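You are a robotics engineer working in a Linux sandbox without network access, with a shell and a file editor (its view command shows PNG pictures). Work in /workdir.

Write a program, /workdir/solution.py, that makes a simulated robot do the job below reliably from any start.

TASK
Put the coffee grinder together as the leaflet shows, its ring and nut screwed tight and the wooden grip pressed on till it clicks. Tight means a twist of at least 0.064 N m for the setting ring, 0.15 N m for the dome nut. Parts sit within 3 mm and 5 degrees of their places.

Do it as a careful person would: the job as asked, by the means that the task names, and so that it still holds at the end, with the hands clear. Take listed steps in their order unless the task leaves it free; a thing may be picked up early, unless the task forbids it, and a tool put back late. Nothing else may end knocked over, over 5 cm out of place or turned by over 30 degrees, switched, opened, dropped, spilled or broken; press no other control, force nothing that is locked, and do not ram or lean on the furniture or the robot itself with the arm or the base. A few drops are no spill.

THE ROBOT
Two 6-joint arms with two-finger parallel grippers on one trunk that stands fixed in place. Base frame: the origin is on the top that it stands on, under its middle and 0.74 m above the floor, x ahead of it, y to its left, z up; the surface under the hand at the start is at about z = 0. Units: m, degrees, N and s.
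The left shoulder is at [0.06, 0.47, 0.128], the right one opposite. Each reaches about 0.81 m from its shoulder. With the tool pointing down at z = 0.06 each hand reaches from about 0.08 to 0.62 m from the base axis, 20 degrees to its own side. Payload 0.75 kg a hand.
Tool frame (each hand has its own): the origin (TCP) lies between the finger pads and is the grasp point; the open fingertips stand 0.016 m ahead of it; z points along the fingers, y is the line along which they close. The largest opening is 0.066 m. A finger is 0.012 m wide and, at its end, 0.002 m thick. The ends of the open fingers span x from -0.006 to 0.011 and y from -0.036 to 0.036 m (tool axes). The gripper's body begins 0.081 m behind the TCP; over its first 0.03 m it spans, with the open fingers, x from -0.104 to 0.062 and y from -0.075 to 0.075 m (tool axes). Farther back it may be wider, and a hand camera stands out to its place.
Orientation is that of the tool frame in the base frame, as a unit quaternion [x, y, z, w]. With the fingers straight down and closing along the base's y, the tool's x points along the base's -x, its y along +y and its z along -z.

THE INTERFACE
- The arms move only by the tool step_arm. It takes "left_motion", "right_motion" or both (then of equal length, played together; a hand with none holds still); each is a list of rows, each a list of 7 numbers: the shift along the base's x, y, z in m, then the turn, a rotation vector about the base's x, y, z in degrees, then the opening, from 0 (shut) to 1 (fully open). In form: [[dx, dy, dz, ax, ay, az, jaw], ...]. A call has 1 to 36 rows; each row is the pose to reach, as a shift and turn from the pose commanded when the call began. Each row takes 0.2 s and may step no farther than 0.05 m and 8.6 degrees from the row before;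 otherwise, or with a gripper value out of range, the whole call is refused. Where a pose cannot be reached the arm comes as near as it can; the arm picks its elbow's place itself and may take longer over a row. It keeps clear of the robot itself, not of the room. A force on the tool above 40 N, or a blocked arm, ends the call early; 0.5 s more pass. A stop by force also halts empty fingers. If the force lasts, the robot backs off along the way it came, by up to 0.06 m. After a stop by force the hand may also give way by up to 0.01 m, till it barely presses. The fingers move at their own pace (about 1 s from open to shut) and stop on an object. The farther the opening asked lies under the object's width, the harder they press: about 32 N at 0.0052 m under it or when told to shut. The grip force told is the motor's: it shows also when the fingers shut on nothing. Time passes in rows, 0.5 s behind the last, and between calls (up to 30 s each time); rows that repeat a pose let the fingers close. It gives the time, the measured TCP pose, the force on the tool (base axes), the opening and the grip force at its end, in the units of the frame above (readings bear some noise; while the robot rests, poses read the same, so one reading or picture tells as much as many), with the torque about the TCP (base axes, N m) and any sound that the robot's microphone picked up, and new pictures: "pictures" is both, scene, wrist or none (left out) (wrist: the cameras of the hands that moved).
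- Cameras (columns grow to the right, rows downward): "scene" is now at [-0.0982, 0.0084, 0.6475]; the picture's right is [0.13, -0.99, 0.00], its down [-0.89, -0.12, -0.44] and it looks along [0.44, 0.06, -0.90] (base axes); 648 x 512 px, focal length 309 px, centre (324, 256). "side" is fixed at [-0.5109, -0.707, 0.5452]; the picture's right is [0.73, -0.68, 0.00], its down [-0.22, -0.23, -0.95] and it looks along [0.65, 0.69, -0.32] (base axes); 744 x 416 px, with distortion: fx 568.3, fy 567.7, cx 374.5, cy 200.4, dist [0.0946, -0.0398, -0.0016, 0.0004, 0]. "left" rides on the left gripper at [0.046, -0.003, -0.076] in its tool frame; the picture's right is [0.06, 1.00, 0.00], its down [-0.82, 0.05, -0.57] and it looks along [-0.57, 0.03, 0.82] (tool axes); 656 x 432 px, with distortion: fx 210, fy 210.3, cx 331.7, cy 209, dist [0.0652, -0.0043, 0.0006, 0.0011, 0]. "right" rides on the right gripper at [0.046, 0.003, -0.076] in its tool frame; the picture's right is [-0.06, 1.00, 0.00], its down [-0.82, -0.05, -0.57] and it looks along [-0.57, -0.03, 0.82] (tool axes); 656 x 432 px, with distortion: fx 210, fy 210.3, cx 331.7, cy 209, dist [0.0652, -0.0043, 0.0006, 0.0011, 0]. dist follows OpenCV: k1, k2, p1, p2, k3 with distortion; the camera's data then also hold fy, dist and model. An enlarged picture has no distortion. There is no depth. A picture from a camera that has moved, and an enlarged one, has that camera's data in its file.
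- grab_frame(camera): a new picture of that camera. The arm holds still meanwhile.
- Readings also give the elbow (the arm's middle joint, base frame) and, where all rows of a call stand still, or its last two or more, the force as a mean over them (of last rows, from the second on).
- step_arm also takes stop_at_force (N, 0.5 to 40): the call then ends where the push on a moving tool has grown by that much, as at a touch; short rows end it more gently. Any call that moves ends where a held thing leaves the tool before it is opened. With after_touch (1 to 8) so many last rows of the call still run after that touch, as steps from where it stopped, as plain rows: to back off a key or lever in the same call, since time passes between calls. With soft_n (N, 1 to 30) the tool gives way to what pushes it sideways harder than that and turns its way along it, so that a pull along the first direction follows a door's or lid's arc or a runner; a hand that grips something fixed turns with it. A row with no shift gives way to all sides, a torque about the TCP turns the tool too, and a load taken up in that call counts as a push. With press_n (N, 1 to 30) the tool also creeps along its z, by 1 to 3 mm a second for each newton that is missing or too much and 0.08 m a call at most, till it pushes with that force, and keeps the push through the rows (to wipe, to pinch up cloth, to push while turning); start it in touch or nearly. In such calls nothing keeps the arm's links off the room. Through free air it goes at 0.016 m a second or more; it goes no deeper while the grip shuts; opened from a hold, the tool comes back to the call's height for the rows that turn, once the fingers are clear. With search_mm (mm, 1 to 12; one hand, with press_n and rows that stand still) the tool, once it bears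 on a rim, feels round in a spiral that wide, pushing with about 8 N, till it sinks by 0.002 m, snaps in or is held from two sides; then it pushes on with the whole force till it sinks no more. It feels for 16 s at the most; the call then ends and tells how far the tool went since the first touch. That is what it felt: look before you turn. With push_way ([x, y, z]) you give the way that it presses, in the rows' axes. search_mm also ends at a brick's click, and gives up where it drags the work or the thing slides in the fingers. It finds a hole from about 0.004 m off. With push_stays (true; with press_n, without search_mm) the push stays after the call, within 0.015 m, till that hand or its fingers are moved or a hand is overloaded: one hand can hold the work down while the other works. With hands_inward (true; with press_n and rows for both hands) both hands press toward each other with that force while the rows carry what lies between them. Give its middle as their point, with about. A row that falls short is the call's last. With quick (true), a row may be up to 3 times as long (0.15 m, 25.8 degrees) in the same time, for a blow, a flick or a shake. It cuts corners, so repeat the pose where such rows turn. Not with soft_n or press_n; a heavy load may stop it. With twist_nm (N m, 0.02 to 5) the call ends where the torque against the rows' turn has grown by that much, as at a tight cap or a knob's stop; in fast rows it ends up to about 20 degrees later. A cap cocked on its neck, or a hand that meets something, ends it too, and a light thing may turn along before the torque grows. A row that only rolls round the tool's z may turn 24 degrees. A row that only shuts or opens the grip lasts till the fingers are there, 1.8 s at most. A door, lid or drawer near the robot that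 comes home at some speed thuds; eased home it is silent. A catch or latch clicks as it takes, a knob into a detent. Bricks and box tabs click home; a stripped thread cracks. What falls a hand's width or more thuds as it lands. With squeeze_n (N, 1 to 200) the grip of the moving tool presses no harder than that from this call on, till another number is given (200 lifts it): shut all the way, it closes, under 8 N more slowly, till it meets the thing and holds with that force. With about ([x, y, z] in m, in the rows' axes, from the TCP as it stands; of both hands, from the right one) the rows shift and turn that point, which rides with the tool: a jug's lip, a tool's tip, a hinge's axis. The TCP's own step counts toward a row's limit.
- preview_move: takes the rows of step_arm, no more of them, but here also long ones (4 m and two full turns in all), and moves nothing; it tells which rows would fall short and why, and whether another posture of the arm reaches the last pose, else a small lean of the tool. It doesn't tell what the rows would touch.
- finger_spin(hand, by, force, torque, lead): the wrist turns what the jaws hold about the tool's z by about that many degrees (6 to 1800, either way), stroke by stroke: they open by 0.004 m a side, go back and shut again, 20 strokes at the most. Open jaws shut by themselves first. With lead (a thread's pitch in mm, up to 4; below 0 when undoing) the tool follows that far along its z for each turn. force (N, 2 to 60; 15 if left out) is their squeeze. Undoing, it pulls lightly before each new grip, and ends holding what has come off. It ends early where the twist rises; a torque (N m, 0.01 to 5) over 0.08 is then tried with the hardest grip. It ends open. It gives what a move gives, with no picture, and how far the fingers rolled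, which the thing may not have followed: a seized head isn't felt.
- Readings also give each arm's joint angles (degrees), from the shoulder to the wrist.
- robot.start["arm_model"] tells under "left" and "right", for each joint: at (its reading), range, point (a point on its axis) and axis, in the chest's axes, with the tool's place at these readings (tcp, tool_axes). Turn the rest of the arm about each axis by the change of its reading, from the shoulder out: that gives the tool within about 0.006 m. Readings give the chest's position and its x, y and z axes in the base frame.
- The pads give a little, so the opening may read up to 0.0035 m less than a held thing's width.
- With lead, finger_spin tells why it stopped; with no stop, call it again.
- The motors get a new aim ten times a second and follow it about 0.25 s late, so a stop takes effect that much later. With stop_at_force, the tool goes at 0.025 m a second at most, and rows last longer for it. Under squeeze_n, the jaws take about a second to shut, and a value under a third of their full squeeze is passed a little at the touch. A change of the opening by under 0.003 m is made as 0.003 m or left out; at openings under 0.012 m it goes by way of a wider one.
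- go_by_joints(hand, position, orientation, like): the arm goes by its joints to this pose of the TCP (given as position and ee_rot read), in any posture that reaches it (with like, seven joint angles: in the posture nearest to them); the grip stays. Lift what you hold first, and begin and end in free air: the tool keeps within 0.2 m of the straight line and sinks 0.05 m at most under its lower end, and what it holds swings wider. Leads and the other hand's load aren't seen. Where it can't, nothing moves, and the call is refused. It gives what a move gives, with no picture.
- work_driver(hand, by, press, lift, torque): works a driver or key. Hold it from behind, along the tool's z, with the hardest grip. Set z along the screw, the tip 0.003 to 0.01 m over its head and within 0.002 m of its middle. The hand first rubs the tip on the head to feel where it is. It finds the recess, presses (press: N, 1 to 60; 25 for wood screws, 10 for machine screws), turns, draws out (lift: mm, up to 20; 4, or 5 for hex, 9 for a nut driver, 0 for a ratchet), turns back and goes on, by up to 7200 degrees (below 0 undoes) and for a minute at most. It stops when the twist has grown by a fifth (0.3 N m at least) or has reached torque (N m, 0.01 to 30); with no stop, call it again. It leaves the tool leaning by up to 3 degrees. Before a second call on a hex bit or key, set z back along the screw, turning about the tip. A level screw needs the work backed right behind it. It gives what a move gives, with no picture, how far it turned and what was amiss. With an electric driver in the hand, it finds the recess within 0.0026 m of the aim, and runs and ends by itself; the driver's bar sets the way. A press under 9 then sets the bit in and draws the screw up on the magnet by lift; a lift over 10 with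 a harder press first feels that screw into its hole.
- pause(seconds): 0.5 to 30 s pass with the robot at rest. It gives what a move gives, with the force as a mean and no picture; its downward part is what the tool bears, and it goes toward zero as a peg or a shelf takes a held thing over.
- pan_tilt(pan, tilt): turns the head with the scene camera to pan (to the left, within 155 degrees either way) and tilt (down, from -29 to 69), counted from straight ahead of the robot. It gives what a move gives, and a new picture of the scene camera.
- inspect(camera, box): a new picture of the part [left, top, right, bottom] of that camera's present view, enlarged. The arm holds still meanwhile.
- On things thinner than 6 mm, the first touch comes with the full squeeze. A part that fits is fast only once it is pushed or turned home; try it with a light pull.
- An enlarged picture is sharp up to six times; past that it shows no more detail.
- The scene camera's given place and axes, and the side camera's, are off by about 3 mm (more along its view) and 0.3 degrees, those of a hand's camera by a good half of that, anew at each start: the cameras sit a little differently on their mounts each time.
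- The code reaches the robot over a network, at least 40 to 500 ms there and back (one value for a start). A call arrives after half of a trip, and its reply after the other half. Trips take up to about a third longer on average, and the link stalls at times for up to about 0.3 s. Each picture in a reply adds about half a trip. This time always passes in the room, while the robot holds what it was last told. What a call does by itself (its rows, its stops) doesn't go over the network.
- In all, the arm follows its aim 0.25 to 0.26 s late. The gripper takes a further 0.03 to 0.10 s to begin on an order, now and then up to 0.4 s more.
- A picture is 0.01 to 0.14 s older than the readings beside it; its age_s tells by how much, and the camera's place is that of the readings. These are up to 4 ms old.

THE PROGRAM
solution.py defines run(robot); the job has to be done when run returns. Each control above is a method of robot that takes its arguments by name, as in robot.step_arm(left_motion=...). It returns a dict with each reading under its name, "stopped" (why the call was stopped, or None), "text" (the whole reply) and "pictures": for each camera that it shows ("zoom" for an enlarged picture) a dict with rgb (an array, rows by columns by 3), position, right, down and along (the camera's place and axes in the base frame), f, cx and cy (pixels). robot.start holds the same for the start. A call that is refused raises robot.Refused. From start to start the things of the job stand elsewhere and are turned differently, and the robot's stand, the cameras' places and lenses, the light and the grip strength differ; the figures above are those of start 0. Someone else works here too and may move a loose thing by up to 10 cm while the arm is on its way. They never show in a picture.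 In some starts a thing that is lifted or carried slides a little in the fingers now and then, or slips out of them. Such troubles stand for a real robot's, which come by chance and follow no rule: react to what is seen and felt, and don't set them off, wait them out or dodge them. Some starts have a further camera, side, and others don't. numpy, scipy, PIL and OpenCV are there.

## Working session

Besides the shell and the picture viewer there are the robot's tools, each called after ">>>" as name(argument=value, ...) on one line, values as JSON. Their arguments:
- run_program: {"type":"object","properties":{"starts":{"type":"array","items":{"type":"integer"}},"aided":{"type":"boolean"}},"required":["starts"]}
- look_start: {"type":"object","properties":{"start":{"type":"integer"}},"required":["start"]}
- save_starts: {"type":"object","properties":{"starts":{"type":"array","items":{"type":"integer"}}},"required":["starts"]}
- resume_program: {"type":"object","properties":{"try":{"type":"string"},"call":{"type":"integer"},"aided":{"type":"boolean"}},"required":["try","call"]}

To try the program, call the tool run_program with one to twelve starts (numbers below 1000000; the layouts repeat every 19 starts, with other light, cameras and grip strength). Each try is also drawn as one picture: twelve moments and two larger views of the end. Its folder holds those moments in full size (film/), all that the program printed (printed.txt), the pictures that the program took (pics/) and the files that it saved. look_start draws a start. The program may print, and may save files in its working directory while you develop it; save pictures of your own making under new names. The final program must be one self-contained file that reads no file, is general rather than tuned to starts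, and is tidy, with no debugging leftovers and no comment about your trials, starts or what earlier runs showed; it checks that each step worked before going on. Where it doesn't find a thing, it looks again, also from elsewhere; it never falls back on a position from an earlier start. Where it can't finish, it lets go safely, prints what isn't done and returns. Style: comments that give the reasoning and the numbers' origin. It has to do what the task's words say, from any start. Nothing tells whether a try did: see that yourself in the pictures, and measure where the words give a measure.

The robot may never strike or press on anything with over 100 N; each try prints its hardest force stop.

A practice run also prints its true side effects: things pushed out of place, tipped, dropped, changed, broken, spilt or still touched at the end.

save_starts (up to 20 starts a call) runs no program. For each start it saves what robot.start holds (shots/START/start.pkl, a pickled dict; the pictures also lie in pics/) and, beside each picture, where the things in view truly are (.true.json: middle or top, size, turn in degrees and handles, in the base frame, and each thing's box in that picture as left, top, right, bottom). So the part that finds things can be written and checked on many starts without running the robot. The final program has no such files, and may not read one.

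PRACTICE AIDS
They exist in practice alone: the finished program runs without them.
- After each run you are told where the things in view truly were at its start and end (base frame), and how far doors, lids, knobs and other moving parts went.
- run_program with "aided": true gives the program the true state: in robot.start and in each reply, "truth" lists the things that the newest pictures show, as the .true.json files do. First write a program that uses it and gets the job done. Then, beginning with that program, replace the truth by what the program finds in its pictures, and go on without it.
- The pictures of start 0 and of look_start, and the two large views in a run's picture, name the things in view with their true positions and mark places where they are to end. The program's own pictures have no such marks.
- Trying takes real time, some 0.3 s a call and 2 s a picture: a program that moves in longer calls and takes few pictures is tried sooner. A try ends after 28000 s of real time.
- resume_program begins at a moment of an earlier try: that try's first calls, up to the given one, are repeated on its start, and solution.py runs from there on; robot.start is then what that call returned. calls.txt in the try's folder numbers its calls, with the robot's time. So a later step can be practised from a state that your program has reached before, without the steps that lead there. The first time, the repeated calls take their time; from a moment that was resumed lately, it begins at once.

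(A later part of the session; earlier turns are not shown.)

```bash
cd /workdir/dev; cat x2.py; echo ------; cat xl4.py; echo -----; cat x4.py; cat lay.py sh.py lg.sh data.py
```

```text
SEATS = {DRAWER: (BODY, (0, -18.4, 12)), BURR: (BODY, (0, 0, 75)), SHAFT: (BODY, (0, 0, 55.2)), SPRING: (SHAFT, (0, 0, 42)), HOPPER: (BODY, (0, 0, 88.8)),
         RING: (HOPPER, (0, 0, 52)), WASHER: (RING, (0, 0, 13)), SPACER: (WASHER, (0, 0, 4)), CRANK: (SHAFT, (0, 0, 117)), NUT: (CRANK, (0, 0, 8)), GRIP: (CRANK, (85, 0, 8))}
def seat(cell, part, yaw=0):
    base, at = SEATS[part]
    return pose(apply(cell.frame_of(base), np.array(at) * MM), rz(yaw_of(cell.frame_of(base if part is CRANK else BODY)) + yaw))
def yaws(part):
    return np.arange(part.repeats or 24) * 2 * np.pi / (part.repeats or 24)
def choose(cell, part, top, leans=(0,)):
    best = []
    for arm in cell.arms:
        for cost, g in grasps(cell, arm, part, leans=leans):
            for yaw in yaws(part):
                ps = [shifted(seat(cell, part, yaw) @ g, UP * u) for u in (0, top)]
                if all(arm.reaches(p) for p in ps): best.append((cost + strain(arm, ps[1]), arm, g, yaw))
    if not best: raise Trouble('no way for ' + part.name)
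    return min(best, key=lambda b: b[0])[1:]
def height(cell, part): return cell.frame_of(part)[2, 3] - seat(cell, part)[2, 3]
def off(cell, part):
    f = cell.frame_of(part); log(f'   {part.name} off', (f[:3, 3] - seat(cell, part)[:3, 3]) * 1000, 'lean', round(deg(lean_of(f)), 1))
def sink(cell, arm, part, aim, stride=0.006, floor=-0.006):
    h = height(cell, part); tries = 0
    while h > floor:
        arm.line(aim(h - stride), speed=0.03, free=False); off(cell, part)
        if h - height(cell, part) < 0.3 * stride:
            arm.line(aim(h - stride - 0.003), speed=0.03, free=False); off(cell, part)
        moved, h = h - height(cell, part), height(cell, part)
        if moved < 0.4 * stride:
            if h < 0.002 or tries == 2: break
            tries += 1; log('hung', h); snap(cell, 'hung', None, part, 0.02); snap(cell, 'hung', arm, part, 0.02)
            arm.send([arm.command] * 3, press_n=6, search_mm=3, push_way=[0, 0, -1])
            off(cell, part); h = height(cell, part)
    return h
def views(cell, arm, part, name):
    snap(cell, name + '_s', None, part, 0.025); snap(cell, name + '_w', arm, part, 0.025); tell(cell, part)
def mount(cell, part, clear, targets, leans=(0,), **opt):
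    log('=====', part.name)
    arm, g, yaw = choose(cell, part, clear + 0.02 + 0.03 * (part is HOPPER), leans)
    for a in cell.arms:
        if a is not arm: a.park()
    take(cell, arm, part, g, lift=0.035, **opt); views(cell, arm, part, 'held')
    def aim(up): return shifted(seat(cell, part, yaw) @ inv(cell.belief.values[part]), UP * up)
    side = -aim(0)[:3, 0] * (0.02 if part not in (BURR, SHAFT, HOPPER) else 0)
    arm.travel(shifted(aim(clear + 0.018 + 0.03 * (part is HOPPER)), side))
    cell.belief.loosen(part, spread([1, 0.3, 1.5], [1, 2.5, 2.5])); cell.look(arm, part); tell(cell, part)
    for t in targets: cell.look(arm, t)
    arm.line(aim(clear + 0.004)); arm.settle(aim(clear + 0.004), 0.7 * MM, point=cell.belief.values[part][:3, 3], tries=4)
    views(cell, arm, part, 'over'); off(cell, part)
    h = sink(cell, arm, part, aim)
    views(cell, arm, part, 'down')
    return arm, aim
def done(cell, arm, part, rise):
    leave(cell, arm, SEATS[part][0], rise=rise, by=0.01)
    cell.presume(part, pose(np.array(SEATS[part][1]) * MM, rz(yaw_of(cell.belief.values[part]))), [0.7, 0.7, 1.5], [1.5, 1.5, 10] if part is SHAFT else [0.5, 0.5, 10])
    cell.look(arm, part); views(cell, arm, part, 'left'); checkpoint(cell, part.name.split()[-1])
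def drawer(cell):
    L = cell.left; log('===== drawer'); best = []
    for cost, g in grasps(cell, L, DRAWER, leans=(0, 20, -20)):
        if g[1, 2] < -0.01: continue
        ps = [seat(cell, DRAWER) @ pose((0, -d, u)) @ g for d, u in ((0.095, 0.05), (0.095, 0), (0.045, 0))]
        if all(L.reaches(p) for p in ps): best.append((cost + strain(L, ps[1]) - 3 * g[1, 2], g))
    g = min(best, key=lambda b: b[0])[1]; log(g)
    take(cell, L, DRAWER, g); views(cell, L, DRAWER, 'held')
    def aim(out, up=0.0003): return seat(cell, DRAWER) @ pose((0, -out, up)) @ inv(cell.belief.values[DRAWER])
    L.travel(aim(0.105, 0.03)); cell.belief.loosen(DRAWER, spread([1, 0.3, 1.5], [1, 2.5, 1])); cell.look(L, DRAWER); cell.look(L, BODY); tell(cell, DRAWER)
    L.line(aim(0.100, 0.002)); cell.look(L, BODY); views(cell, L, BODY, 'front')
    L.line(aim(0.091)); L.settle(aim(0.091), 0.8 * MM, point=apply(cell.belief.values[DRAWER], (0, 0.056, 0)), height=0.7 * MM); off(cell, DRAWER)
    for out in (0.08, 0.07, 0.055, 0.046 if g[1, 2] > 0.1 else 0.054):
        L.line(aim(out), speed=0.03, free=False); off(cell, DRAWER)
    views(cell, L, DRAWER, 'in')
    cell.hand_over(DRAWER, BODY, spread(1, 2)); L.grip(0.062); L.line(backed(L.tool(), 0.045)); cell.look(L, DRAWER); views(cell, L, DRAWER, 'left')
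    opts = []
    for facing, lean in ((90, 20), (-90, -20), (90, 0), (-90, 0)):
        k = hand_at(np.array([0, -0.056 - 0.006, 0.021]), rad(facing), rad(lean))
        if all(L.reaches(seat(cell, DRAWER) @ pose((0, -d, u)) @ k) for d, u in ((0.06, 0.05), (0.06, 0), (0, 0))): opts.append(k)
    k = opts[0]
    out = -(inv(seat(cell, DRAWER)) @ cell.frame_of(DRAWER))[1, 3]; log('out', out)
    L.travel(seat(cell, DRAWER) @ pose((0, -out - 0.012, 0.04)) @ k, 0.004)
    L.line(seat(cell, DRAWER) @ pose((0, -out - 0.012, 0)) @ k)
    for d in (0.03, 0.015, 0.005, 0, -0.004, -0.008):
        L.line(seat(cell, DRAWER) @ pose((0, -d, 0)) @ k, speed=0.04, free=False); log('push', d, (inv(seat(cell, DRAWER)) @ L.tool() @ inv(k))[:3, 3] * 1000)
    L.line(seat(cell, DRAWER) @ pose((0, -0.015, 0)) @ k); L.line(seat(cell, DRAWER) @ pose((0, -0.02, 0.03)) @ k)
    cell.belief.put(DRAWER, pose(np.array(SEATS[DRAWER][1]) * MM), spread(1.5, 1)); L.grip(0.066)
    cell.look(L, BODY); cell.look(L, DRAWER); views(cell, L, BODY, 'shut'); tell(cell, DRAWER); checkpoint(cell, 'drawer')
def spin(cell, arm, part, aim, torque, lead):
    for k in range(3):
        r = cell.call('finger_spin', hand=arm.name, by=720 * DEV['way'], torque=torque, lead=lead); log(r['text'][-600:].replace('\n', ' | ')); arm.command, arm.command_known = arm.reading(), False
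        arm.opening = arm.width(); off(cell, part); views(cell, arm, part, 'spun')
        break
@guarded
def run(robot):
    cell = aided_start(robot); L = cell.left; DEV['way'] = 1
    cell.look(None, BODY)
    B = cell.frame_of(BODY); far = norm(B[:2, 3] - cell.right.shoulder[:2]) > 0.55
    for arm in cell.arms[:1 if far else 2]:
        hd = bearing(B[:3, 3] - arm.shoulder)
        for facing, lean in ((0, 25), (90, 0), (-90, 0)):
            f = backed(hand_at(apply(B, (0, 0, 0.11)), hd + rad(facing), rad(lean)), 0.04)
            if arm.reaches(f): arm.travel(f); cell.look(arm, BODY)
        arm.park()
    calib(cell); checkpoint(cell, 'cal')
    if far: drawer(cell)
    arm, aim = mount(cell, BURR, 0.014, [BODY], (0, 15, 30, -15, -30)); done(cell, arm, BURR, 0.04)
    arm, aim = mount(cell, SHAFT, 0.044, [BODY, BURR], (0, 15, 30, 45)); done(cell, arm, SHAFT, 0.05)
    arm, aim = mount(cell, SPRING, 0.092, [BODY, SHAFT], (0, 10)); done(cell, arm, SPRING, 0.1)
    arm, aim = mount(cell, HOPPER, 0.072, [BODY, SHAFT]); done(cell, arm, HOPPER, 0.08)
------
SEATS = {DRAWER: (BODY, (0, -18.4, 12)), BURR: (BODY, (0, 0, 75)), SHAFT: (BODY, (0, 0, 55.2)), SPRING: (SHAFT, (0, 0, 42)), HOPPER: (BODY, (0, 0, 88.8)),
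         RING: (HOPPER, (0, 0, 50.3)), WASHER: (RING, (0, 0, 13)), SPACER: (WASHER, (0, 0, 4)), CRANK: (SHAFT, (0, 0, 117)), NUT: (CRANK, (0, 0, 8)), GRIP: (CRANK, (85, 0, 8))}
def seat(cell, part, yaw=0):
    base, at = SEATS[part]
    return pose(apply(cell.frame_of(base), np.array(at) * MM), rz(yaw_of(cell.frame_of(base if part is CRANK else BODY)) + yaw))
def yaws(part):
    return np.arange(part.repeats or 24) * 2 * np.pi / (part.repeats or 24)
def choose(cell, part, top, leans=(0,)):
    best = []
    for arm in cell.arms:
        for cost, g in grasps(cell, arm, part, leans=leans):
            for yaw in yaws(part):
                ps = [shifted(seat(cell, part, yaw) @ g, UP * u) for u in (0, top)]
                if all(arm.reaches(p) for p in ps): best.append((cost + strain(arm, ps[1]), arm, g, yaw))
    if not best: raise Trouble('no way for ' + part.name)
    return min(best, key=lambda b: b[0])[1:]
def height(cell, part): return cell.frame_of(part)[2, 3] - seat(cell, part)[2, 3]
def off(cell, part):
    f = cell.frame_of(part); log(f'   {part.name} off', (f[:3, 3] - seat(cell, part)[:3, 3]) * 1000, 'lean', round(deg(lean_of(f)), 1))
def sink(cell, arm, part, aim, stride=0.006, floor=-0.006):
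    h = height(cell, part); tries = 0
    while h > floor:
        arm.line(aim(h - stride), speed=0.03, free=False); off(cell, part)
        if h - height(cell, part) < 0.3 * stride:
            arm.line(aim(h - stride - 0.003), speed=0.03, free=False); off(cell, part)
        moved, h = h - height(cell, part), height(cell, part)
        if moved < 0.4 * stride:
            if h < 0.004 or tries == 1: break
            tries += 1; log('hung', h); snap(cell, 'hung', None, part, 0.02); snap(cell, 'hung', arm, part, 0.02)
            arm.send([arm.command] * 3, press_n=6, search_mm=3, push_way=[0, 0, -1])
            off(cell, part); h = height(cell, part)
    return h
def views(cell, arm, part, name):
    snap(cell, name + '_s', None, part, 0.025); snap(cell, name + '_w', arm, part, 0.025); tell(cell, part)
def mount(cell, part, clear, targets, leans=(0,), **opt):
    log('=====', part.name)
    arm, g, yaw = choose(cell, part, clear + 0.02 + 0.03 * (part is HOPPER), leans)
    for a in cell.arms:
        if a is not arm: a.park()
    take(cell, arm, part, g, lift=0.035, **opt); views(cell, arm, part, 'held')
    def aim(up): return shifted(seat(cell, part, yaw) @ inv(cell.belief.values[part]), UP * up)
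    side = -aim(0)[:3, 0] * (0.02 if part not in (BURR, SHAFT, HOPPER) else 0)
    arm.travel(shifted(aim(clear + 0.018 + 0.03 * (part is HOPPER)), side))
    cell.belief.loosen(part, spread([1, 0.3, 1.5], [1, 2.5, 2.5])); cell.look(arm, part); tell(cell, part)
    for t in targets: cell.look(arm, t)
    arm.line(aim(clear + 0.004)); arm.settle(aim(clear + 0.004), 0.7 * MM, point=cell.belief.values[part][:3, 3], tries=4)
    views(cell, arm, part, 'over'); off(cell, part)
    h = sink(cell, arm, part, aim)
    views(cell, arm, part, 'down')
    return arm, aim
def done(cell, arm, part, rise):
    leave(cell, arm, SEATS[part][0], rise=rise, by=0.01)
    cell.presume(part, pose(np.array(SEATS[part][1]) * MM, rz(yaw_of(cell.belief.values[part]))), [0.7, 0.7, 1.5], [1.5, 1.5, 10] if part is SHAFT else [0.5, 0.5, 10])
    cell.look(arm, part); views(cell, arm, part, 'left'); checkpoint(cell, part.name.split()[-1])
def drawer(cell):
    L = cell.left; log('===== drawer'); best = []
    for cost, g in grasps(cell, L, DRAWER, leans=(0, 20, -20)):
        if g[1, 2] < -0.01: continue
        ps = [seat(cell, DRAWER) @ pose((0, -d, u)) @ g for d, u in ((0.095, 0.05), (0.095, 0), (0.045, 0))]
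        if all(L.reaches(p) for p in ps): best.append((cost + strain(L, ps[1]) - 3 * g[1, 2], g))
    g = min(best, key=lambda b: b[0])[1]; log(g)
    take(cell, L, DRAWER, g); views(cell, L, DRAWER, 'held')
    def aim(out, up=0.0003): return seat(cell, DRAWER) @ pose((0, -out, up)) @ inv(cell.belief.values[DRAWER])
    L.travel(aim(0.105, 0.03)); cell.belief.loosen(DRAWER, spread([1, 0.3, 1.5], [1, 2.5, 1])); cell.look(L, DRAWER); cell.look(L, BODY); tell(cell, DRAWER)
    L.line(aim(0.100, 0.002)); cell.look(L, BODY); views(cell, L, BODY, 'front')
    L.line(aim(0.091)); L.settle(aim(0.091), 0.8 * MM, point=apply(cell.belief.values[DRAWER], (0, 0.056, 0)), height=0.7 * MM); off(cell, DRAWER)
    for out in (0.08, 0.07, 0.055, 0.046 if g[1, 2] > 0.1 else 0.054):
        L.line(aim(out), speed=0.03, free=False); off(cell, DRAWER)
    views(cell, L, DRAWER, 'in')
    cell.hand_over(DRAWER, BODY, spread(1, 2)); L.grip(0.062); L.line(backed(L.tool(), 0.045)); cell.look(L, DRAWER); views(cell, L, DRAWER, 'left')
    opts = []
    for facing, lean in ((90, 20), (-90, -20), (90, 0), (-90, 0)):
        k = hand_at(np.array([0, -0.056 - 0.006, 0.021]), rad(facing), rad(lean))
        if all(L.reaches(seat(cell, DRAWER) @ pose((0, -d, u)) @ k) for d, u in ((0.06, 0.05), (0.06, 0), (0, 0))): opts.append(k)
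    k = opts[0]
    out = -(inv(seat(cell, DRAWER)) @ cell.frame_of(DRAWER))[1, 3]; log('out', out)
    L.travel(seat(cell, DRAWER) @ pose((0, -out - 0.012, 0.04)) @ k, 0.004)
    L.line(seat(cell, DRAWER) @ pose((0, -out - 0.012, 0)) @ k)
    for d in (0.03, 0.015, 0.005, 0, -0.004, -0.008):
        L.line(seat(cell, DRAWER) @ pose((0, -d, 0)) @ k, speed=0.04, free=False); log('push', d, (inv(seat(cell, DRAWER)) @ L.tool() @ inv(k))[:3, 3] * 1000)
    L.line(seat(cell, DRAWER) @ pose((0, -0.015, 0)) @ k); L.line(seat(cell, DRAWER) @ pose((0, -0.02, 0.03)) @ k)
    cell.belief.put(DRAWER, pose(np.array(SEATS[DRAWER][1]) * MM), spread(1.5, 1)); L.grip(0.066)
    cell.look(L, BODY); cell.look(L, DRAWER); views(cell, L, BODY, 'shut'); tell(cell, DRAWER); checkpoint(cell, 'drawer')

def tq(arm, tag):
    r = DEV['cell'].readings; q = arm.joints(); qc = arm.solve(arm.command)
    log(tag, 'q6', round(deg(q[5]) * arm.side, 1), 'lag', round(deg(qc[5] - q[5]) * arm.side, 2), 'T', r[arm.name + '_wrist_torque'], 'F', r[arm.name + '_contact_force'], 'w', r[arm.name + '_grip_width'], r[arm.name + '_grip_force'], 'tool', apply(arm.tool(), (0, 0, 0.0145)) * 1000)
def roll(arm, to, rate, **opt):
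    q = arm.joints(); now = arm.side * q[5]; n = int(abs(to - now) / rad(rate)) + 1
    return arm.follow([np.r_[q[:5], arm.side * a] for a in np.linspace(now, to, n + 1)[1:]], free=False, **opt)
def axis_pose(cell, arm, part, up, q6):
    f = cell.frame_of(part); p = f[:3, 3] + UP * up
    t = hand_at(p, 0); t[:3, 3] = p + UP * GRIP_POINT[2]
    return t @ pose(axes=rz(q6 - arm.side * arm.joints_for(t)[5])) @ pose((-0.003, 0, 0))
def truth(cell, part, *more):
    cell.call('grab_frame', camera='scene')
    for p in (part, *more):
        t = DEV['truth'][p.name]; log('    truth', p.name, t['centre'], t['yaw'], t['tilt'], t['foot_top_z'], t['at'] == DEV['calls'])

def rollabout(cell, arm, part, up, a, b, rate, **opt):
    n = int(abs(a - b) / rate) + 1
    return arm.follow([arm.joints_for(axis_pose(cell, arm, part, up, rad(x))) for x in np.linspace(a, b, n + 1)[1:]], free=False, **opt)
def tr(cell):
    cell.call('grab_frame', camera='scene'); T = DEV['truth']; n, c, s = T['dome nut'], T['crank'], T['burr shaft']
    log('    nut', n['centre'], n['foot_top_z'], n['yaw'], n['tilt'], 'crank', c['yaw'], c['tilt'], c['foot_top_z'], 'shaft', s['tilt'], s['foot_top_z'])
-----
SEATS = {DRAWER: (BODY, (0, -18.4, 12)), BURR: (BODY, (0, 0, 75)), SHAFT: (BODY, (0, 0, 55.2)), SPRING: (SHAFT, (0, 0, 42)), HOPPER: (BODY, (0, 0, 88.8)),
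         RING: (HOPPER, (0, 0, 50.3)), WASHER: (RING, (0, 0, 13)), SPACER: (WASHER, (0, 0, 4)), CRANK: (SHAFT, (0, 0, 117)), NUT: (CRANK, (0, 0, 8)), GRIP: (CRANK, (85, 0, 8))}
def seat(cell, part, yaw=0):
    base, at = SEATS[part]
    return pose(apply(cell.frame_of(base), np.array(at) * MM), rz(yaw_of(cell.frame_of(base if part is CRANK else BODY)) + yaw))
def yaws(part):
    return np.arange(part.repeats or 24) * 2 * np.pi / (part.repeats or 24)
def choose(cell, part, top, leans=(0,)):
    best = []
    for arm in cell.arms:
        for cost, g in grasps(cell, arm, part, leans=leans):
            for yaw in yaws(part):
                ps = [shifted(seat(cell, part, yaw) @ g, UP * u) for u in (0, top)]
                if all(arm.reaches(p) for p in ps): best.append((cost + strain(arm, ps[1]), arm, g, yaw))
    if not best: raise Trouble('no way for ' + part.name)
    return min(best, key=lambda b: b[0])[1:]
def height(cell, part): return cell.frame_of(part)[2, 3] - seat(cell, part)[2, 3]
def off(cell, part):
    f = cell.frame_of(part); log(f'   {part.name} off', (f[:3, 3] - seat(cell, part)[:3, 3]) * 1000, 'lean', round(deg(lean_of(f)), 1))
def sink(cell, arm, part, aim, stride=0.006, floor=-0.006):
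    h = height(cell, part); tries = 0
    while h > floor:
        arm.line(aim(h - stride), speed=0.03, free=False); off(cell, part)
        if h - height(cell, part) < 0.3 * stride:
            arm.line(aim(h - stride - 0.003), speed=0.03, free=False); off(cell, part)
        moved, h = h - height(cell, part), height(cell, part)
        if moved < 0.4 * stride:
            if h < 0.004 or tries == 1: break
            tries += 1; log('hung', h); snap(cell, 'hung', None, part, 0.02); snap(cell, 'hung', arm, part, 0.02)
            arm.send([arm.command] * 3, press_n=6, search_mm=3, push_way=[0, 0, -1])
            off(cell, part); h = height(cell, part)
    return h
def views(cell, arm, part, name):
    snap(cell, name + '_s', None, part, 0.025); snap(cell, name + '_w', arm, part, 0.025); tell(cell, part)
def mount(cell, part, clear, targets, leans=(0,), **opt):
    log('=====', part.name)
    arm, g, yaw = choose(cell, part, clear + 0.02 + 0.03 * (part is HOPPER), leans)
    for a in cell.arms:
        if a is not arm: a.park()
    take(cell, arm, part, g, lift=0.035, **opt); views(cell, arm, part, 'held')
    def aim(up): return shifted(seat(cell, part, yaw) @ inv(cell.belief.values[part]), UP * up)
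    side = -aim(0)[:3, 0] * (0.02 if part not in (BURR, SHAFT, HOPPER) else 0)
    arm.travel(shifted(aim(clear + 0.018 + 0.03 * (part is HOPPER)), side))
    cell.belief.loosen(part, spread([1, 0.3, 1.5], [1, 2.5, 2.5])); cell.look(arm, part); tell(cell, part)
    for t in targets: cell.look(arm, t)
    arm.line(aim(clear + 0.004)); arm.settle(aim(clear + 0.004), 0.7 * MM, point=cell.belief.values[part][:3, 3], tries=4)
    views(cell, arm, part, 'over'); off(cell, part)
    h = sink(cell, arm, part, aim)
    views(cell, arm, part, 'down')
    return arm, aim
def done(cell, arm, part, rise):
    leave(cell, arm, SEATS[part][0], rise=rise, by=0.01)
    cell.presume(part, pose(np.array(SEATS[part][1]) * MM, rz(yaw_of(cell.belief.values[part]))), [0.7, 0.7, 1.5], [1.5, 1.5, 10] if part is SHAFT else [0.5, 0.5, 10])
    cell.look(arm, part); views(cell, arm, part, 'left'); checkpoint(cell, part.name.split()[-1])
def drawer(cell):
    L = cell.left; log('===== drawer'); best = []
    for cost, g in grasps(cell, L, DRAWER, leans=(0, 20, -20)):
        if g[1, 2] < -0.01: continue
        ps = [seat(cell, DRAWER) @ pose((0, -d, u)) @ g for d, u in ((0.095, 0.05), (0.095, 0), (0.045, 0))]
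        if all(L.reaches(p) for p in ps): best.append((cost + strain(L, ps[1]) - 3 * g[1, 2], g))
    g = min(best, key=lambda b: b[0])[1]; log(g)
    take(cell, L, DRAWER, g); views(cell, L, DRAWER, 'held')
    def aim(out, up=0.0003): return seat(cell, DRAWER) @ pose((0, -out, up)) @ inv(cell.belief.values[DRAWER])
    L.travel(aim(0.105, 0.03)); cell.belief.loosen(DRAWER, spread([1, 0.3, 1.5], [1, 2.5, 1])); cell.look(L, DRAWER); cell.look(L, BODY); tell(cell, DRAWER)
    L.line(aim(0.100, 0.002)); cell.look(L, BODY); views(cell, L, BODY, 'front')
    L.line(aim(0.091)); L.settle(aim(0.091), 0.8 * MM, point=apply(cell.belief.values[DRAWER], (0, 0.056, 0)), height=0.7 * MM); off(cell, DRAWER)
    for out in (0.08, 0.07, 0.055, 0.046 if g[1, 2] > 0.1 else 0.054):
        L.line(aim(out), speed=0.03, free=False); off(cell, DRAWER)
    views(cell, L, DRAWER, 'in')
    cell.hand_over(DRAWER, BODY, spread(1, 2)); L.grip(0.062); L.line(backed(L.tool(), 0.045)); cell.look(L, DRAWER); views(cell, L, DRAWER, 'left')
    opts = []
    for facing, lean in ((90, 20), (-90, -20), (90, 0), (-90, 0)):
        k = hand_at(np.array([0, -0.056 - 0.006, 0.021]), rad(facing), rad(lean))
        if all(L.reaches(seat(cell, DRAWER) @ pose((0, -d, u)) @ k) for d, u in ((0.06, 0.05), (0.06, 0), (0, 0))): opts.append(k)
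    k = opts[0]
    out = -(inv(seat(cell, DRAWER)) @ cell.frame_of(DRAWER))[1, 3]; log('out', out)
    L.travel(seat(cell, DRAWER) @ pose((0, -out - 0.012, 0.04)) @ k, 0.004)
    L.line(seat(cell, DRAWER) @ pose((0, -out - 0.012, 0)) @ k)
    for d in (0.03, 0.015, 0.005, 0, -0.004, -0.008):
        L.line(seat(cell, DRAWER) @ pose((0, -d, 0)) @ k, speed=0.04, free=False); log('push', d, (inv(seat(cell, DRAWER)) @ L.tool() @ inv(k))[:3, 3] * 1000)
    L.line(seat(cell, DRAWER) @ pose((0, -0.015, 0)) @ k); L.line(seat(cell, DRAWER) @ pose((0, -0.02, 0.03)) @ k)
    cell.belief.put(DRAWER, pose(np.array(SEATS[DRAWER][1]) * MM), spread(1.5, 1)); L.grip(0.066)
    cell.look(L, BODY); cell.look(L, DRAWER); views(cell, L, BODY, 'shut'); tell(cell, DRAWER); checkpoint(cell, 'drawer')

def tq(arm, tag):
    r = DEV['cell'].readings; q = arm.joints(); qc = arm.solve(arm.command)
    log(tag, 'q6', round(deg(q[5]) * arm.side, 1), 'lag', round(deg(qc[5] - q[5]) * arm.side, 2), 'T', r[arm.name + '_wrist_torque'], 'F', r[arm.name + '_contact_force'], 'w', r[arm.name + '_grip_width'], r[arm.name + '_grip_force'], 'tool', apply(arm.tool(), (0, 0, 0.0145)) * 1000)
def roll(arm, to, rate, **opt):
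    q = arm.joints(); now = arm.side * q[5]; n = int(abs(to - now) / rad(rate)) + 1
    return arm.follow([np.r_[q[:5], arm.side * a] for a in np.linspace(now, to, n + 1)[1:]], free=False, **opt)
def axis_pose(cell, arm, part, up, q6):
    f = cell.frame_of(part); p = f[:3, 3] + UP * up
    t = hand_at(p, 0); t[:3, 3] = p + UP * GRIP_POINT[2]
    return t @ pose(axes=rz(q6 - arm.side * arm.joints_for(t)[5])) @ pose((-0.003, 0, 0))
def truth(cell, part, *more):
    cell.call('grab_frame', camera='scene')
    for p in (part, *more):
        t = DEV['truth'][p.name]; log('    truth', p.name, t['centre'], t['yaw'], t['tilt'], t['foot_top_z'], t['at'] == DEV['calls'])

def rollabout(cell, arm, part, up, a, b, rate, **opt):
    n = int(abs(a - b) / rate) + 1
    return arm.follow([arm.joints_for(axis_pose(cell, arm, part, up, rad(x))) for x in np.linspace(a, b, n + 1)[1:]], free=False, **opt)
def tr(cell):
    cell.call('grab_frame', camera='scene'); T = DEV['truth']; n, c, s = T['dome nut'], T['crank'], T['burr shaft']
    log('    nut', n['centre'], n['foot_top_z'], n['yaw'], n['tilt'], 'crank', c['yaw'], c['tilt'], c['foot_top_z'], 'shaft', s['tilt'], s['foot_top_z'])

@guarded
def run(robot):
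    cell, _ = restore(robot, BLOB); part = NUT
    arm, L = cell.right, cell.left
    L.line(shifted(L.tool(), UP * 0.007), speed=0.03, free=False); tq(L, 'raised'); tr(cell)
    def regrip(q6):
        z = DEV['truth']['dome nut']['foot_top_z'][0]; cell.belief.values[NUT][2, 3] = z
        t = axis_pose(cell, arm, part, 0.004, rad(q6)); arm.line(t); arm.settle(t, 1 * MM, np.array([0, 0, 0.0145]), height=1 * MM, tries=2); arm.grip(0, squeeze_n=20)
    rollabout(cell, arm, part, 0.02, 9, 140, 8); regrip(140)
    for to in (130, 0, -140):
        rollabout(cell, arm, part, 0.004, deg(arm.side * arm.joints()[5]), to, 7); tq(arm, 'undone'); tr(cell)
    stop = False
    for stroke in range(5):
        now = -140
        while now < 135:
            to = min(now + 140, 140)
            ok = rollabout(cell, arm, part, 0.0005, now, to, 7, twist_nm=0.1); now = deg(arm.side * arm.joints()[5]); tq(arm, 'rolled'); tr(cell)
            if not ok:
                for k in range(4):
                    arm.send([arm.command @ pose((0.003, 0, 0), rz(rad(1.5))) @ pose((-0.003, 0, 0))] * 3); tq(arm, 'more')
                    if cell.readings['right_wrist_torque'][2] > 0.2: stop = True; break
                now = deg(arm.side * arm.joints()[5])
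                if stop: break
        if stop: break
        arm.grip(0.036); rollabout(cell, arm, part, 0.004, now, -140, 8); regrip(-140)
    tr(cell); snap(cell, 'end', L, NUT, 0.02); checkpoint(cell, 'nuttight')
import json,glob,numpy as np
T={}
for k in range(19):
    d={}
    for f in glob.glob(f'/workdir/shots/{k}/pics/*.true.json'):
        j=json.load(open(f)); j=j if isinstance(j,list) else j.get('things',j)
        for t in j: d[t['name']]=t
    T[k]=d
if __name__=='__main__':
    N=['grinder body','grounds drawer','ring burr','burr shaft','spring','copper hopper','setting ring','star washer','spacer','crank','dome nut','wooden grip']
    print('   '+' '.join(f'{n[-7:]:>9s}' for n in N))
    for k,d in T.items():
        print(f'{k:2d} '+' '.join(('%4.2f/%4.2f'%tuple(np.hypot(d[n]['centre'][0]-0.06,d[n]['centre'][1]-s) for s in (0.47,-0.47))).replace('0.','.').rjust(9) if n in d else ' '*9 for n in N), d['grinder body']['centre'][:2],d['grinder body']['yaw'])
    import cv2
    im=np.full((4*420,5*300,3),255,np.uint8)
    for k,d in T.items():
        o=np.array([(k%5)*300,(k//5)*420]); 
        P=lambda p:tuple(np.round(o+[p[0]*420+10,(0.66-p[1])*400]).astype(int))
        cv2.putText(im,str(k),tuple(o+[270,20]),0,0.6,(0,0,0))
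        cv2.rectangle(im,tuple(o),tuple(o+[299,419]),(200,200,200))
        cv2.circle(im,P((0,0)),20,(0,0,0)); cv2.circle(im,P((0.06,0.47)),30,(0,0,0))
        for n,t in d.items():
            if 'size' not in t: continue
            a=np.radians(t['yaw']); R=np.array([[np.cos(a),-np.sin(a)],[np.sin(a),np.cos(a)]]); s=np.array(t['size'][:2])/2; c=np.array(t['centre'][:2])
            if c[1]<-0.38: continue
            col={'grinder body':(0,0,160),'grounds drawer':(0,150,200),'copper hopper':(0,80,255),'ring burr':(90,90,90),'parts board':(0,180,0),'crank':(200,0,0),'burr shaft':(200,0,200)}.get(n,(0,0,0))
            cv2.polylines(im,[np.array([P(c+R@(s*u)) for u in ((1,1),(1,-1),(-1,-1),(-1,1))])],True,col)
            if n=='grinder body': cv2.arrowedLine(im,P(c),P(c+R@[0,-0.17]),col)
            if n in('spring','setting ring','spacer','dome nut','wooden grip','star washer'): cv2.putText(im,{'spring':'sp','setting ring':'R','spacer':'c','dome nut':'N','wooden grip':'G','star washer':'w'}[n],P(c+[0.015,0]),0,0.35,(0,0,0))
    cv2.imwrite('/workdir/pics/lay.png',im)
import sys,glob
from PIL import Image
from data import sheet
# sh.py run pattern...  -> pics/a.png
run=glob.glob('/workdir/runs/'+sys.argv[1]+'*')[0]; F=[]
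for p in sys.argv[2:]: F+=sorted(glob.glob(run+'/'+p+'*.jpg'),key=lambda f:f.split('/')[-1][1:])
cols=3 if len(F)<=6 else 4; size=(600,410) if cols==3 else (460,310)
sheet([Image.open(f) for f in F],'/workdir/pics/a.png',min(cols,len(F)),size,[f.split('/')[-1] for f in F])
#!/bin/bash
# lg.sh run_start from [to]  : log without the moves
sed -n "/$2/,/${3:-NEVERMATCH}/p" /workdir/runs/$1/log.txt | grep -v ' move [lr] ' | sed 's/ f0[0-9_a-z]*\.jpg//; s/  */ /g' | cut -c1-${W:-170}
import pickle,glob,numpy as np
from PIL import Image, ImageDraw
def shots(run):
    L=pickle.load(open(f'/workdir/runs/{run}/log.pkl','rb'))
    out=[]; truth={}
    for e in L:
        for t in e['reply'].get('truth',[]) or []: truth[t['name']]=t
    for i,e in enumerate(L):
        for c,p in (e['reply'].get('pictures') or {}).items():
            out.append(dict(run=run,i=i,tag=e['tag'],cam=e['args'].get('camera',c),kind=c,pic=p,state=e['state'],truth=truth))
    return out
def sheet(ims,path,cols=3,size=(640,421),labels=None):
    rows=(len(ims)+cols-1)//cols
    W=Image.new('RGB',(size[0]*cols,size[1]*rows))
    for i,im in enumerate(ims):
        im=Image.fromarray(im) if isinstance(im,np.ndarray) else im
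        k=min(size[0]/im.size[0],size[1]/im.size[1])
        im=im.resize((int(im.size[0]*k),int(im.size[1]*k)),Image.LANCZOS)
        if labels: ImageDraw.Draw(im).text((4,4),str(labels[i]),fill=(255,0,0))
        W.paste(im,((i%cols)*size[0],(i//cols)*size[1]))
    W.save(path)
```

View /workdir/start0/pics/000_scene.png

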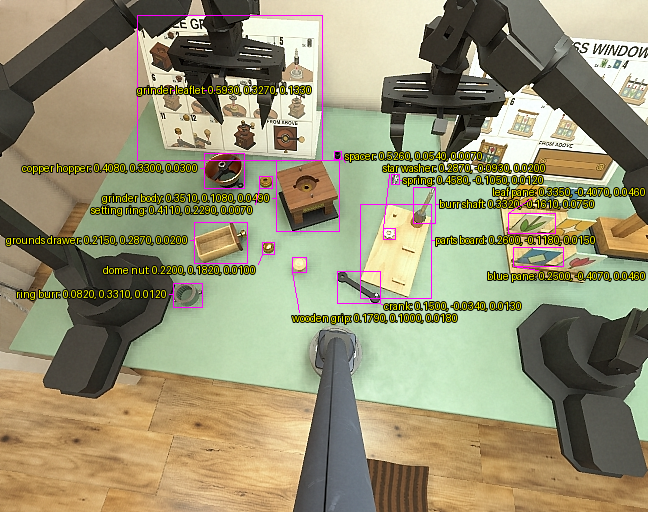

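```bash
cd /workdir; ls; ls pics dev/pics 2>/dev/null | head -50; ls runs; ls shots/0 shots/0/pics; cat shots/0/pics/*scene.true.json | head -80
```

```text
dev
pics
runs
shots
solution.py
start0
pics:
a.png
b.png
c.png
lay.png
002_start0
003_start0
004_start0
004_start19
005_start0
006_start1
006_start11
006_start18
006_start3
006_start6
006_start7
007_start18
007_start3
007_start7
008_start3
008_start7
009_start7
010_start6
011_start6
012_start25
012_start44
012_start6
013_start6
014_start6
015_start3
016_start16
016_start35
016_start4
017_start35
018_start35
019_start35
020_start35
021_start35
022_start35
023_start35
shots/0:
pics
start.pkl

shots/0/pics:
000_left.json
000_left.png
000_left.true.json
000_right.json
000_right.png
000_right.true.json
000_scene.json
000_scene.png
000_scene.true.json
000_side.json
000_side.png
000_side.true.json
{"time_s": 0.0, "things": [{"name": "grinder body", "centre": [0.351, 0.108, 0.049], "size": [0.12, 0.12, 0.098], "yaw": -63.0, "tilt": 0, "foot_top_z": [0.0, 0.098], "box": [276, 160, 339, 231]}, {"name": "grounds drawer", "centre": [0.215, 0.287, 0.02], "size": [0.06, 0.113, 0.04], "yaw": 30.0, "tilt": 0, "foot_top_z": [0.0, 0.04], "box": [194, 222, 247, 263]}, {"name": "ring burr", "centre": [0.082, 0.331, 0.012], "size": [0.059, 0.046, 0.024], "yaw": -63.0, "tilt": 0, "foot_top_z": [0.0, 0.024], "box": [173, 283, 202, 307]}, {"name": "burr shaft", "centre": [0.332, -0.161, 0.075], "size": [0.03, 0.03, 0.134], "yaw": -104.0, "tilt": 0, "foot_top_z": [0.008, 0.142], "box": [413, 187, 435, 223]}, {"name": "spring", "centre": [0.458, -0.105, 0.012], "size": [0.016, 0.016, 0.024], "yaw": 55.0, "tilt": 0, "foot_top_z": [0.0, 0.024], "box": [391, 174, 399, 184]}, {"name": "copper hopper", "centre": [0.408, 0.33, 0.03], "size": [0.094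, 0.094, 0.06], "yaw": -23.0, "tilt": 0, "foot_top_z": [0.0, 0.06], "box": [204, 153, 244, 188]}, {"name": "star washer", "centre": [0.287, -0.093, 0.02], "size": [0.028, 0.028, 0.004], "yaw": -104.0, "tilt": 0, "foot_top_z": [0.018, 0.022], "box": [383, 228, 395, 239]}, {"name": "spacer", "centre": [0.526, 0.054, 0.007], "size": [0.018, 0.018, 0.013], "yaw": -111.0, "tilt": 0, "foot_top_z": [0.0, 0.013], "box": [334, 151, 341, 159]}, {"name": "crank", "centre": [0.15, -0.034, 0.013], "size": [0.108, 0.024, 0.025], "yaw": -118.0, "tilt": 0, "foot_top_z": [0.0, 0.025], "box": [337, 271, 380, 303]}, {"name": "setting ring", "centre": [0.411, 0.229, 0.007], "size": [0.032, 0.03, 0.013], "yaw": 106.0, "tilt": 0, "foot_top_z": [0.0, 0.013], "box": [259, 176, 272, 188]}, {"name": "dome nut", "centre": [0.22, 0.182, 0.01], "size": [0.026, 0.026, 0.019], "yaw": 87.0, "tilt": 0, "foot_top_z": [0.0, 0.019], "box": [262, 242, 274, 254]}, {"name": "wooden grip", "centre": [0.179, 0.1, 0.018], "size": [0.031, 0.031, 0.036], "yaw": 140.0, "tilt": 0, "foot_top_z": [0.0, 0.036], "box": [292, 257, 306, 272]}, {"name": "parts board", "centre": [0.26, -0.118, 0.015], "size": [0.11, 0.22, 0.029], "yaw": -104.0, "tilt": 0, "foot_top_z": [0.0, 0.029], "box": [360, 204, 431, 298]}, {"name": "grinder leaflet", "centre": [0.593, 0.327, 0.133], "size": [0.42, 0.193, 0.265], "yaw": -88.0, "tilt": 0, "foot_top_z": [0.0, 0.265], "box": [137, 15, 322, 160]}, {"name": "blue pane", "centre": [0.25, -0.407, 0.046], "size": [0.06, 0.004, 0.076], "yaw": -90.0, "tilt": 0, "foot_top_z": [0.008, 0.084], "box": [513, 247, 563, 266]}, {"name": "leaf pane", "centre": [0.335, -0.407, 0.046], "size": [0.06, 0.004, 0.076], "yaw": -90.0, "tilt": 0, "foot_top_z": [0.008, 0.084], "box": [508, 213, 555, 233]}]}
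```

View /workdir/pics/lay.png

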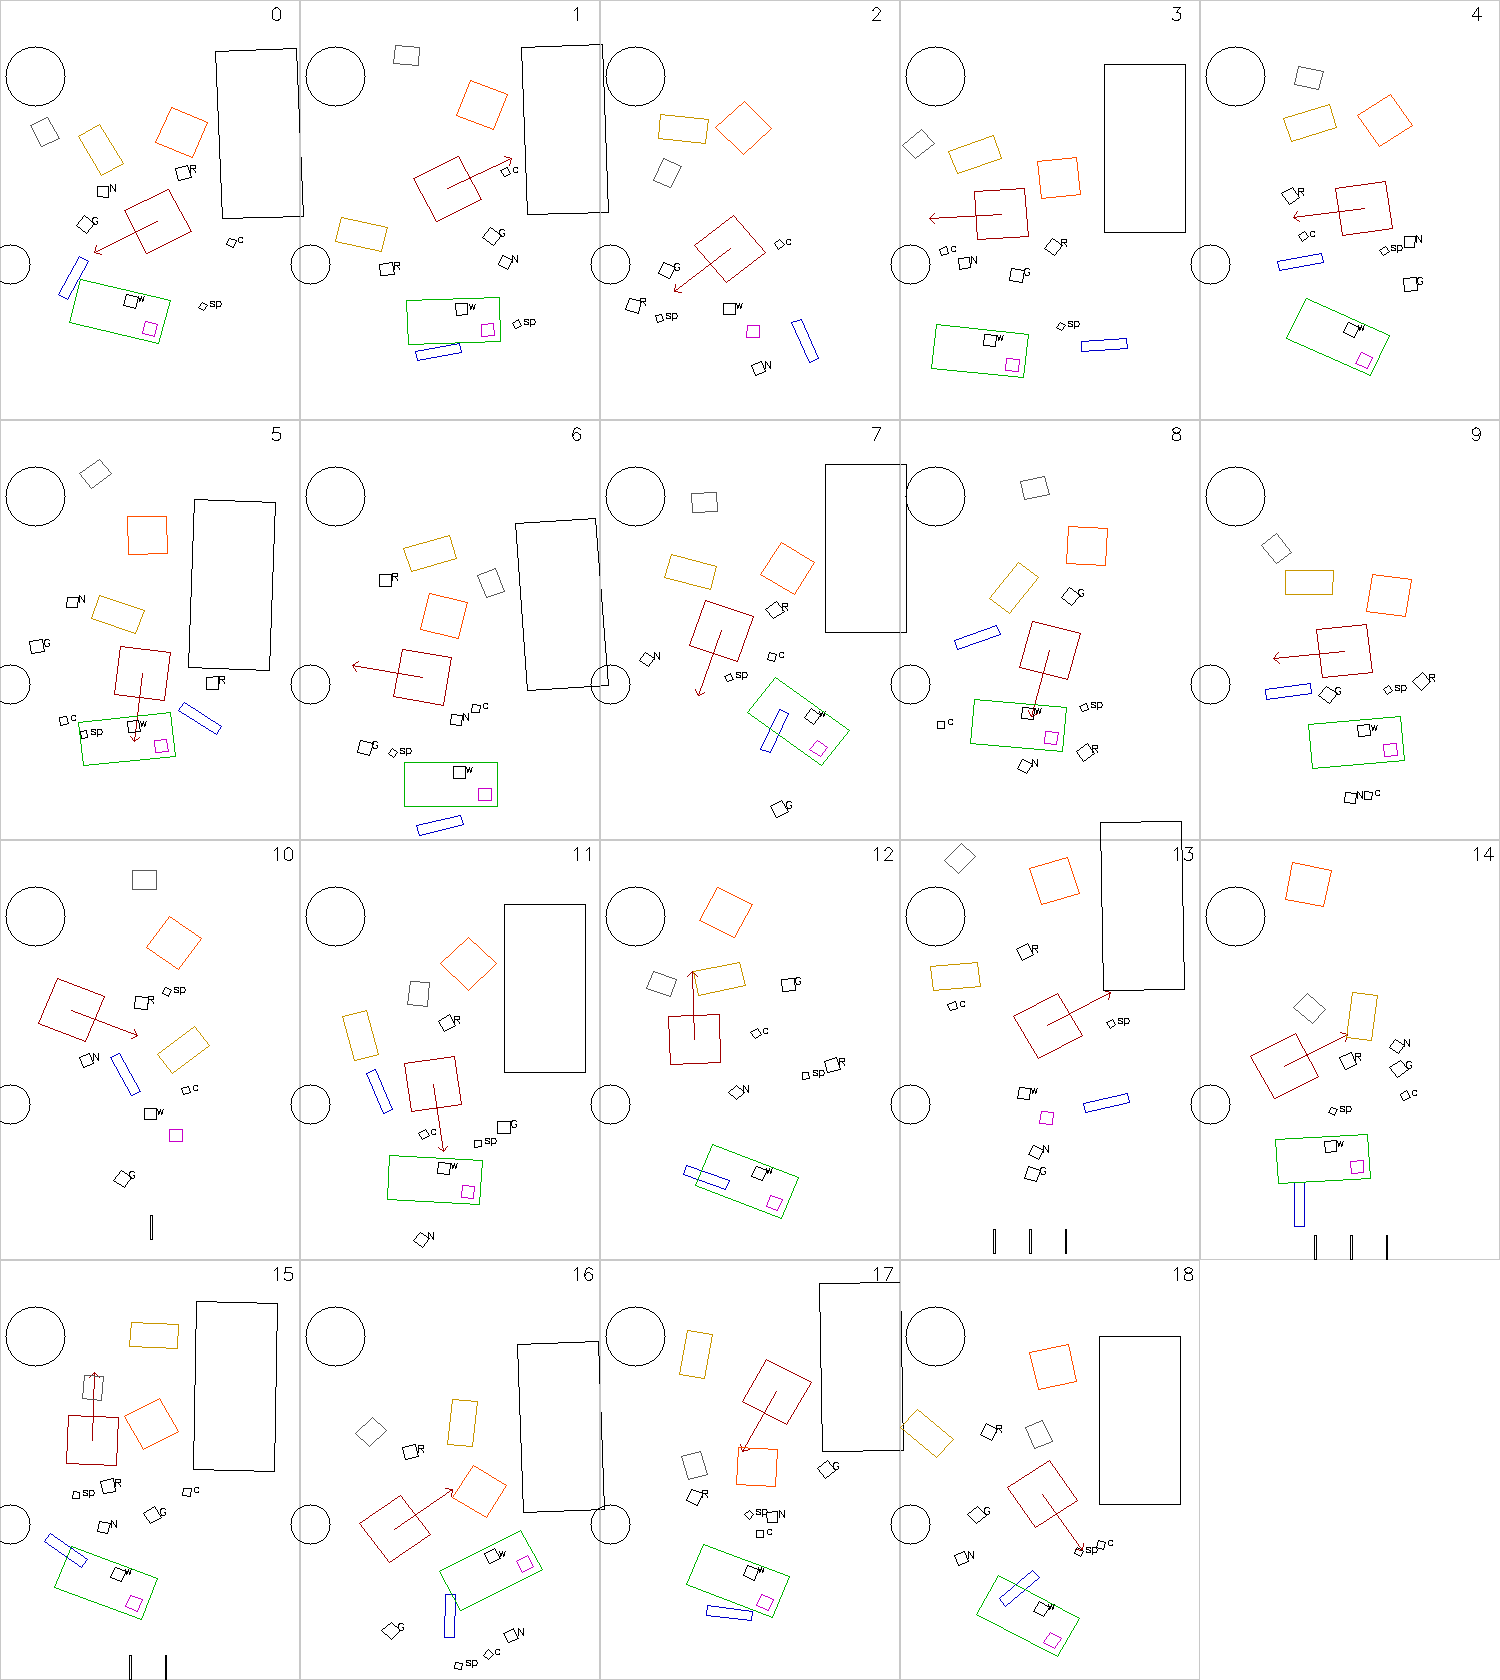

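```bash
cd /workdir/dev; python3 lay.py; ls ../runs/002_start0 ../runs/002_start0/pics ../runs/003_start0/pics ../runs/005_start0 | head -70
```

```text
     er body    drawer   ng burr   r shaft    spring    hopper   ng ring    washer    spacer     crank   ome nut   en grip
 0   .46/.65   .24/.77   .14/.80   .69/.41   .70/.54   .38/.87   .43/.78   .61/.44   .62/.70   .51/.45   .33/.67   .39/.58 [0.351, 0.108] -63.0
 1   .39/.71   .40/.55  .18/1.01   .73/.47   .75/.54   .36/.94   .50/.47   .65/.47   .47/.81   .73/.35   .62/.62   .55/.66 [0.327, 0.189] 117.0
 2   .49/.56   .17/.82   .25/.70   .70/.41   .61/.34   .29/.85   .57/.37   .62/.42   .54/.62   .77/.49   .79/.36   .49/.46 [0.285, 0.039] -51.0
 3   .38/.62   .22/.75   .17/.77   .74/.29   .69/.43   .39/.75   .51/.59   .67/.31   .44/.50   .78/.48   .47/.48   .53/.48 [0.216, 0.126] -86.0
 4   .45/.68   .21/.84   .17/.95   .77/.38   .56/.62   .37/.90   .33/.66   .69/.41   .43/.56   .49/.50   .59/.67   .67/.59 [0.366, 0.14] -82.0
 5   .51/.56   .35/.67  .15/1.01   .69/.44   .61/.36   .28/.88   .63/.63   .62/.43   .56/.38   .68/.55   .28/.68   .38/.57 [0.315, 0.027] -7.0
 6   .50/.53   .27/.83   .43/.81   .83/.41   .66/.33   .39/.69   .24/.74   .75/.39   .63/.53   .86/.27   .63/.48   .63/.32 [0.267, 0.018] -100.0
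 7   .39/.64   .23/.76   .16/.94   .77/.53   .50/.54   .40/.84   .44/.74   .69/.57   .52/.63   .67/.48   .41/.53   .85/.38 [0.264, 0.134] -19.0
 8   .47/.62   .30/.74   .24/.99   .66/.43   .64/.54   .38/.89   .73/.47   .59/.45   .57/.37   .37/.60   .71/.34   .41/.76 [0.332, 0.085] -15.0
 9   .47/.61   .28/.75   .16/.81   .73/.48   .60/.58   .44/.78   .64/.65   .66/.47   .81/.37   .50/.47   .80/.33   .54/.50 [0.319, 0.083] -84.0
10   .25/.71   .49/.70  .27/1.06   .64/.51   .37/.81   .34/.93   .33/.77   .56/.52   .56/.62   .45/.59   .38/.59   .69/.35 [0.145, 0.236] 68.0
11   .48/.57   .30/.65   .28/.77   .76/.40   .66/.50   .34/.88   .38/.72   .68/.40   .58/.45   .45/.51   .83/.24   .66/.57 [0.292, 0.051] 8.0
12   .34/.65   .25/.81   .18/.77   .79/.40   .57/.68   .22/.97   .60/.74   .71/.42   .41/.71   .67/.33   .50/.55   .40/.85 [0.201, 0.162] -178.0
13   .38/.72   .16/.79  .16/1.09   .57/.51   .50/.79  .30/1.07   .23/.88   .49/.54   .23/.72   .62/.62   .64/.42   .68/.38 [0.327, 0.197] 119.0
14   .39/.58   .39/.75   .29/.73   .69/.43   .54/.51  .19/1.03   .45/.64   .62/.43   .60/.64   .74/.27   .50/.73   .54/.68 [0.177, 0.096] 118.0
15   .29/.69   .28/.98   .19/.82   .71/.36   .41/.55   .35/.77   .41/.59   .63/.40   .53/.66   .54/.41   .50/.49   .53/.57 [0.195, 0.21] 178.0
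16   .50/.48   .37/.78   .25/.71   .73/.58   .87/.32   .52/.65   .34/.68   .66/.54   .88/.39   .75/.36   .86/.46   .75/.24 [0.201, -0.012] 126.0
17   .36/.87   .15/.91   .35/.63   .73/.41   .52/.56   .44/.68   .43/.56   .65/.44   .58/.54   .73/.33   .56/.59   .56/.76 [0.396, 0.332] -29.0
18   .47/.60   .24/.70   .35/.74   .81/.33   .64/.53   .29/.91   .27/.71   .73/.36   .65/.57   .66/.37   .56/.39   .46/.50 [0.314, 0.076] 34.0
../runs/002_start0:
calls.txt
film
film.png
pics
printed.txt
solution.py

../runs/002_start0/pics:
000_left.json
000_left.png
000_right.json
000_right.png
000_scene.json
000_scene.png
000_side.json
000_side.png
001_left.json
001_left.png
001_right.json
001_right.png
001_scene.json
001_scene.png
002_scene.json
002_scene.png
003_zoom.json
003_zoom.png
004_zoom.json
004_zoom.png
005_zoom.json
005_zoom.png
006_zoom.json
006_zoom.png
007_zoom.json
007_zoom.png

../runs/003_start0/pics:
000_left.json
000_left.png
000_right.json
000_right.png
000_scene.json
000_scene.png
000_side.json
000_side.png
002_scene.json
002_scene.png
003_zoom.json
003_zoom.png
004_scene.json
004_scene.png
005_zoom.json
005_zoom.png
006_zoom.json
006_zoom.png
007_zoom.json
007_zoom.png
008_zoom.json
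008_zoom.png
009_zoom.json
009_zoom.png
010_zoom.json
010_zoom.png
011_left.json
011_left.png
013_zoom.json
013_zoom.png

../runs/005_start0:
calls.txt
```

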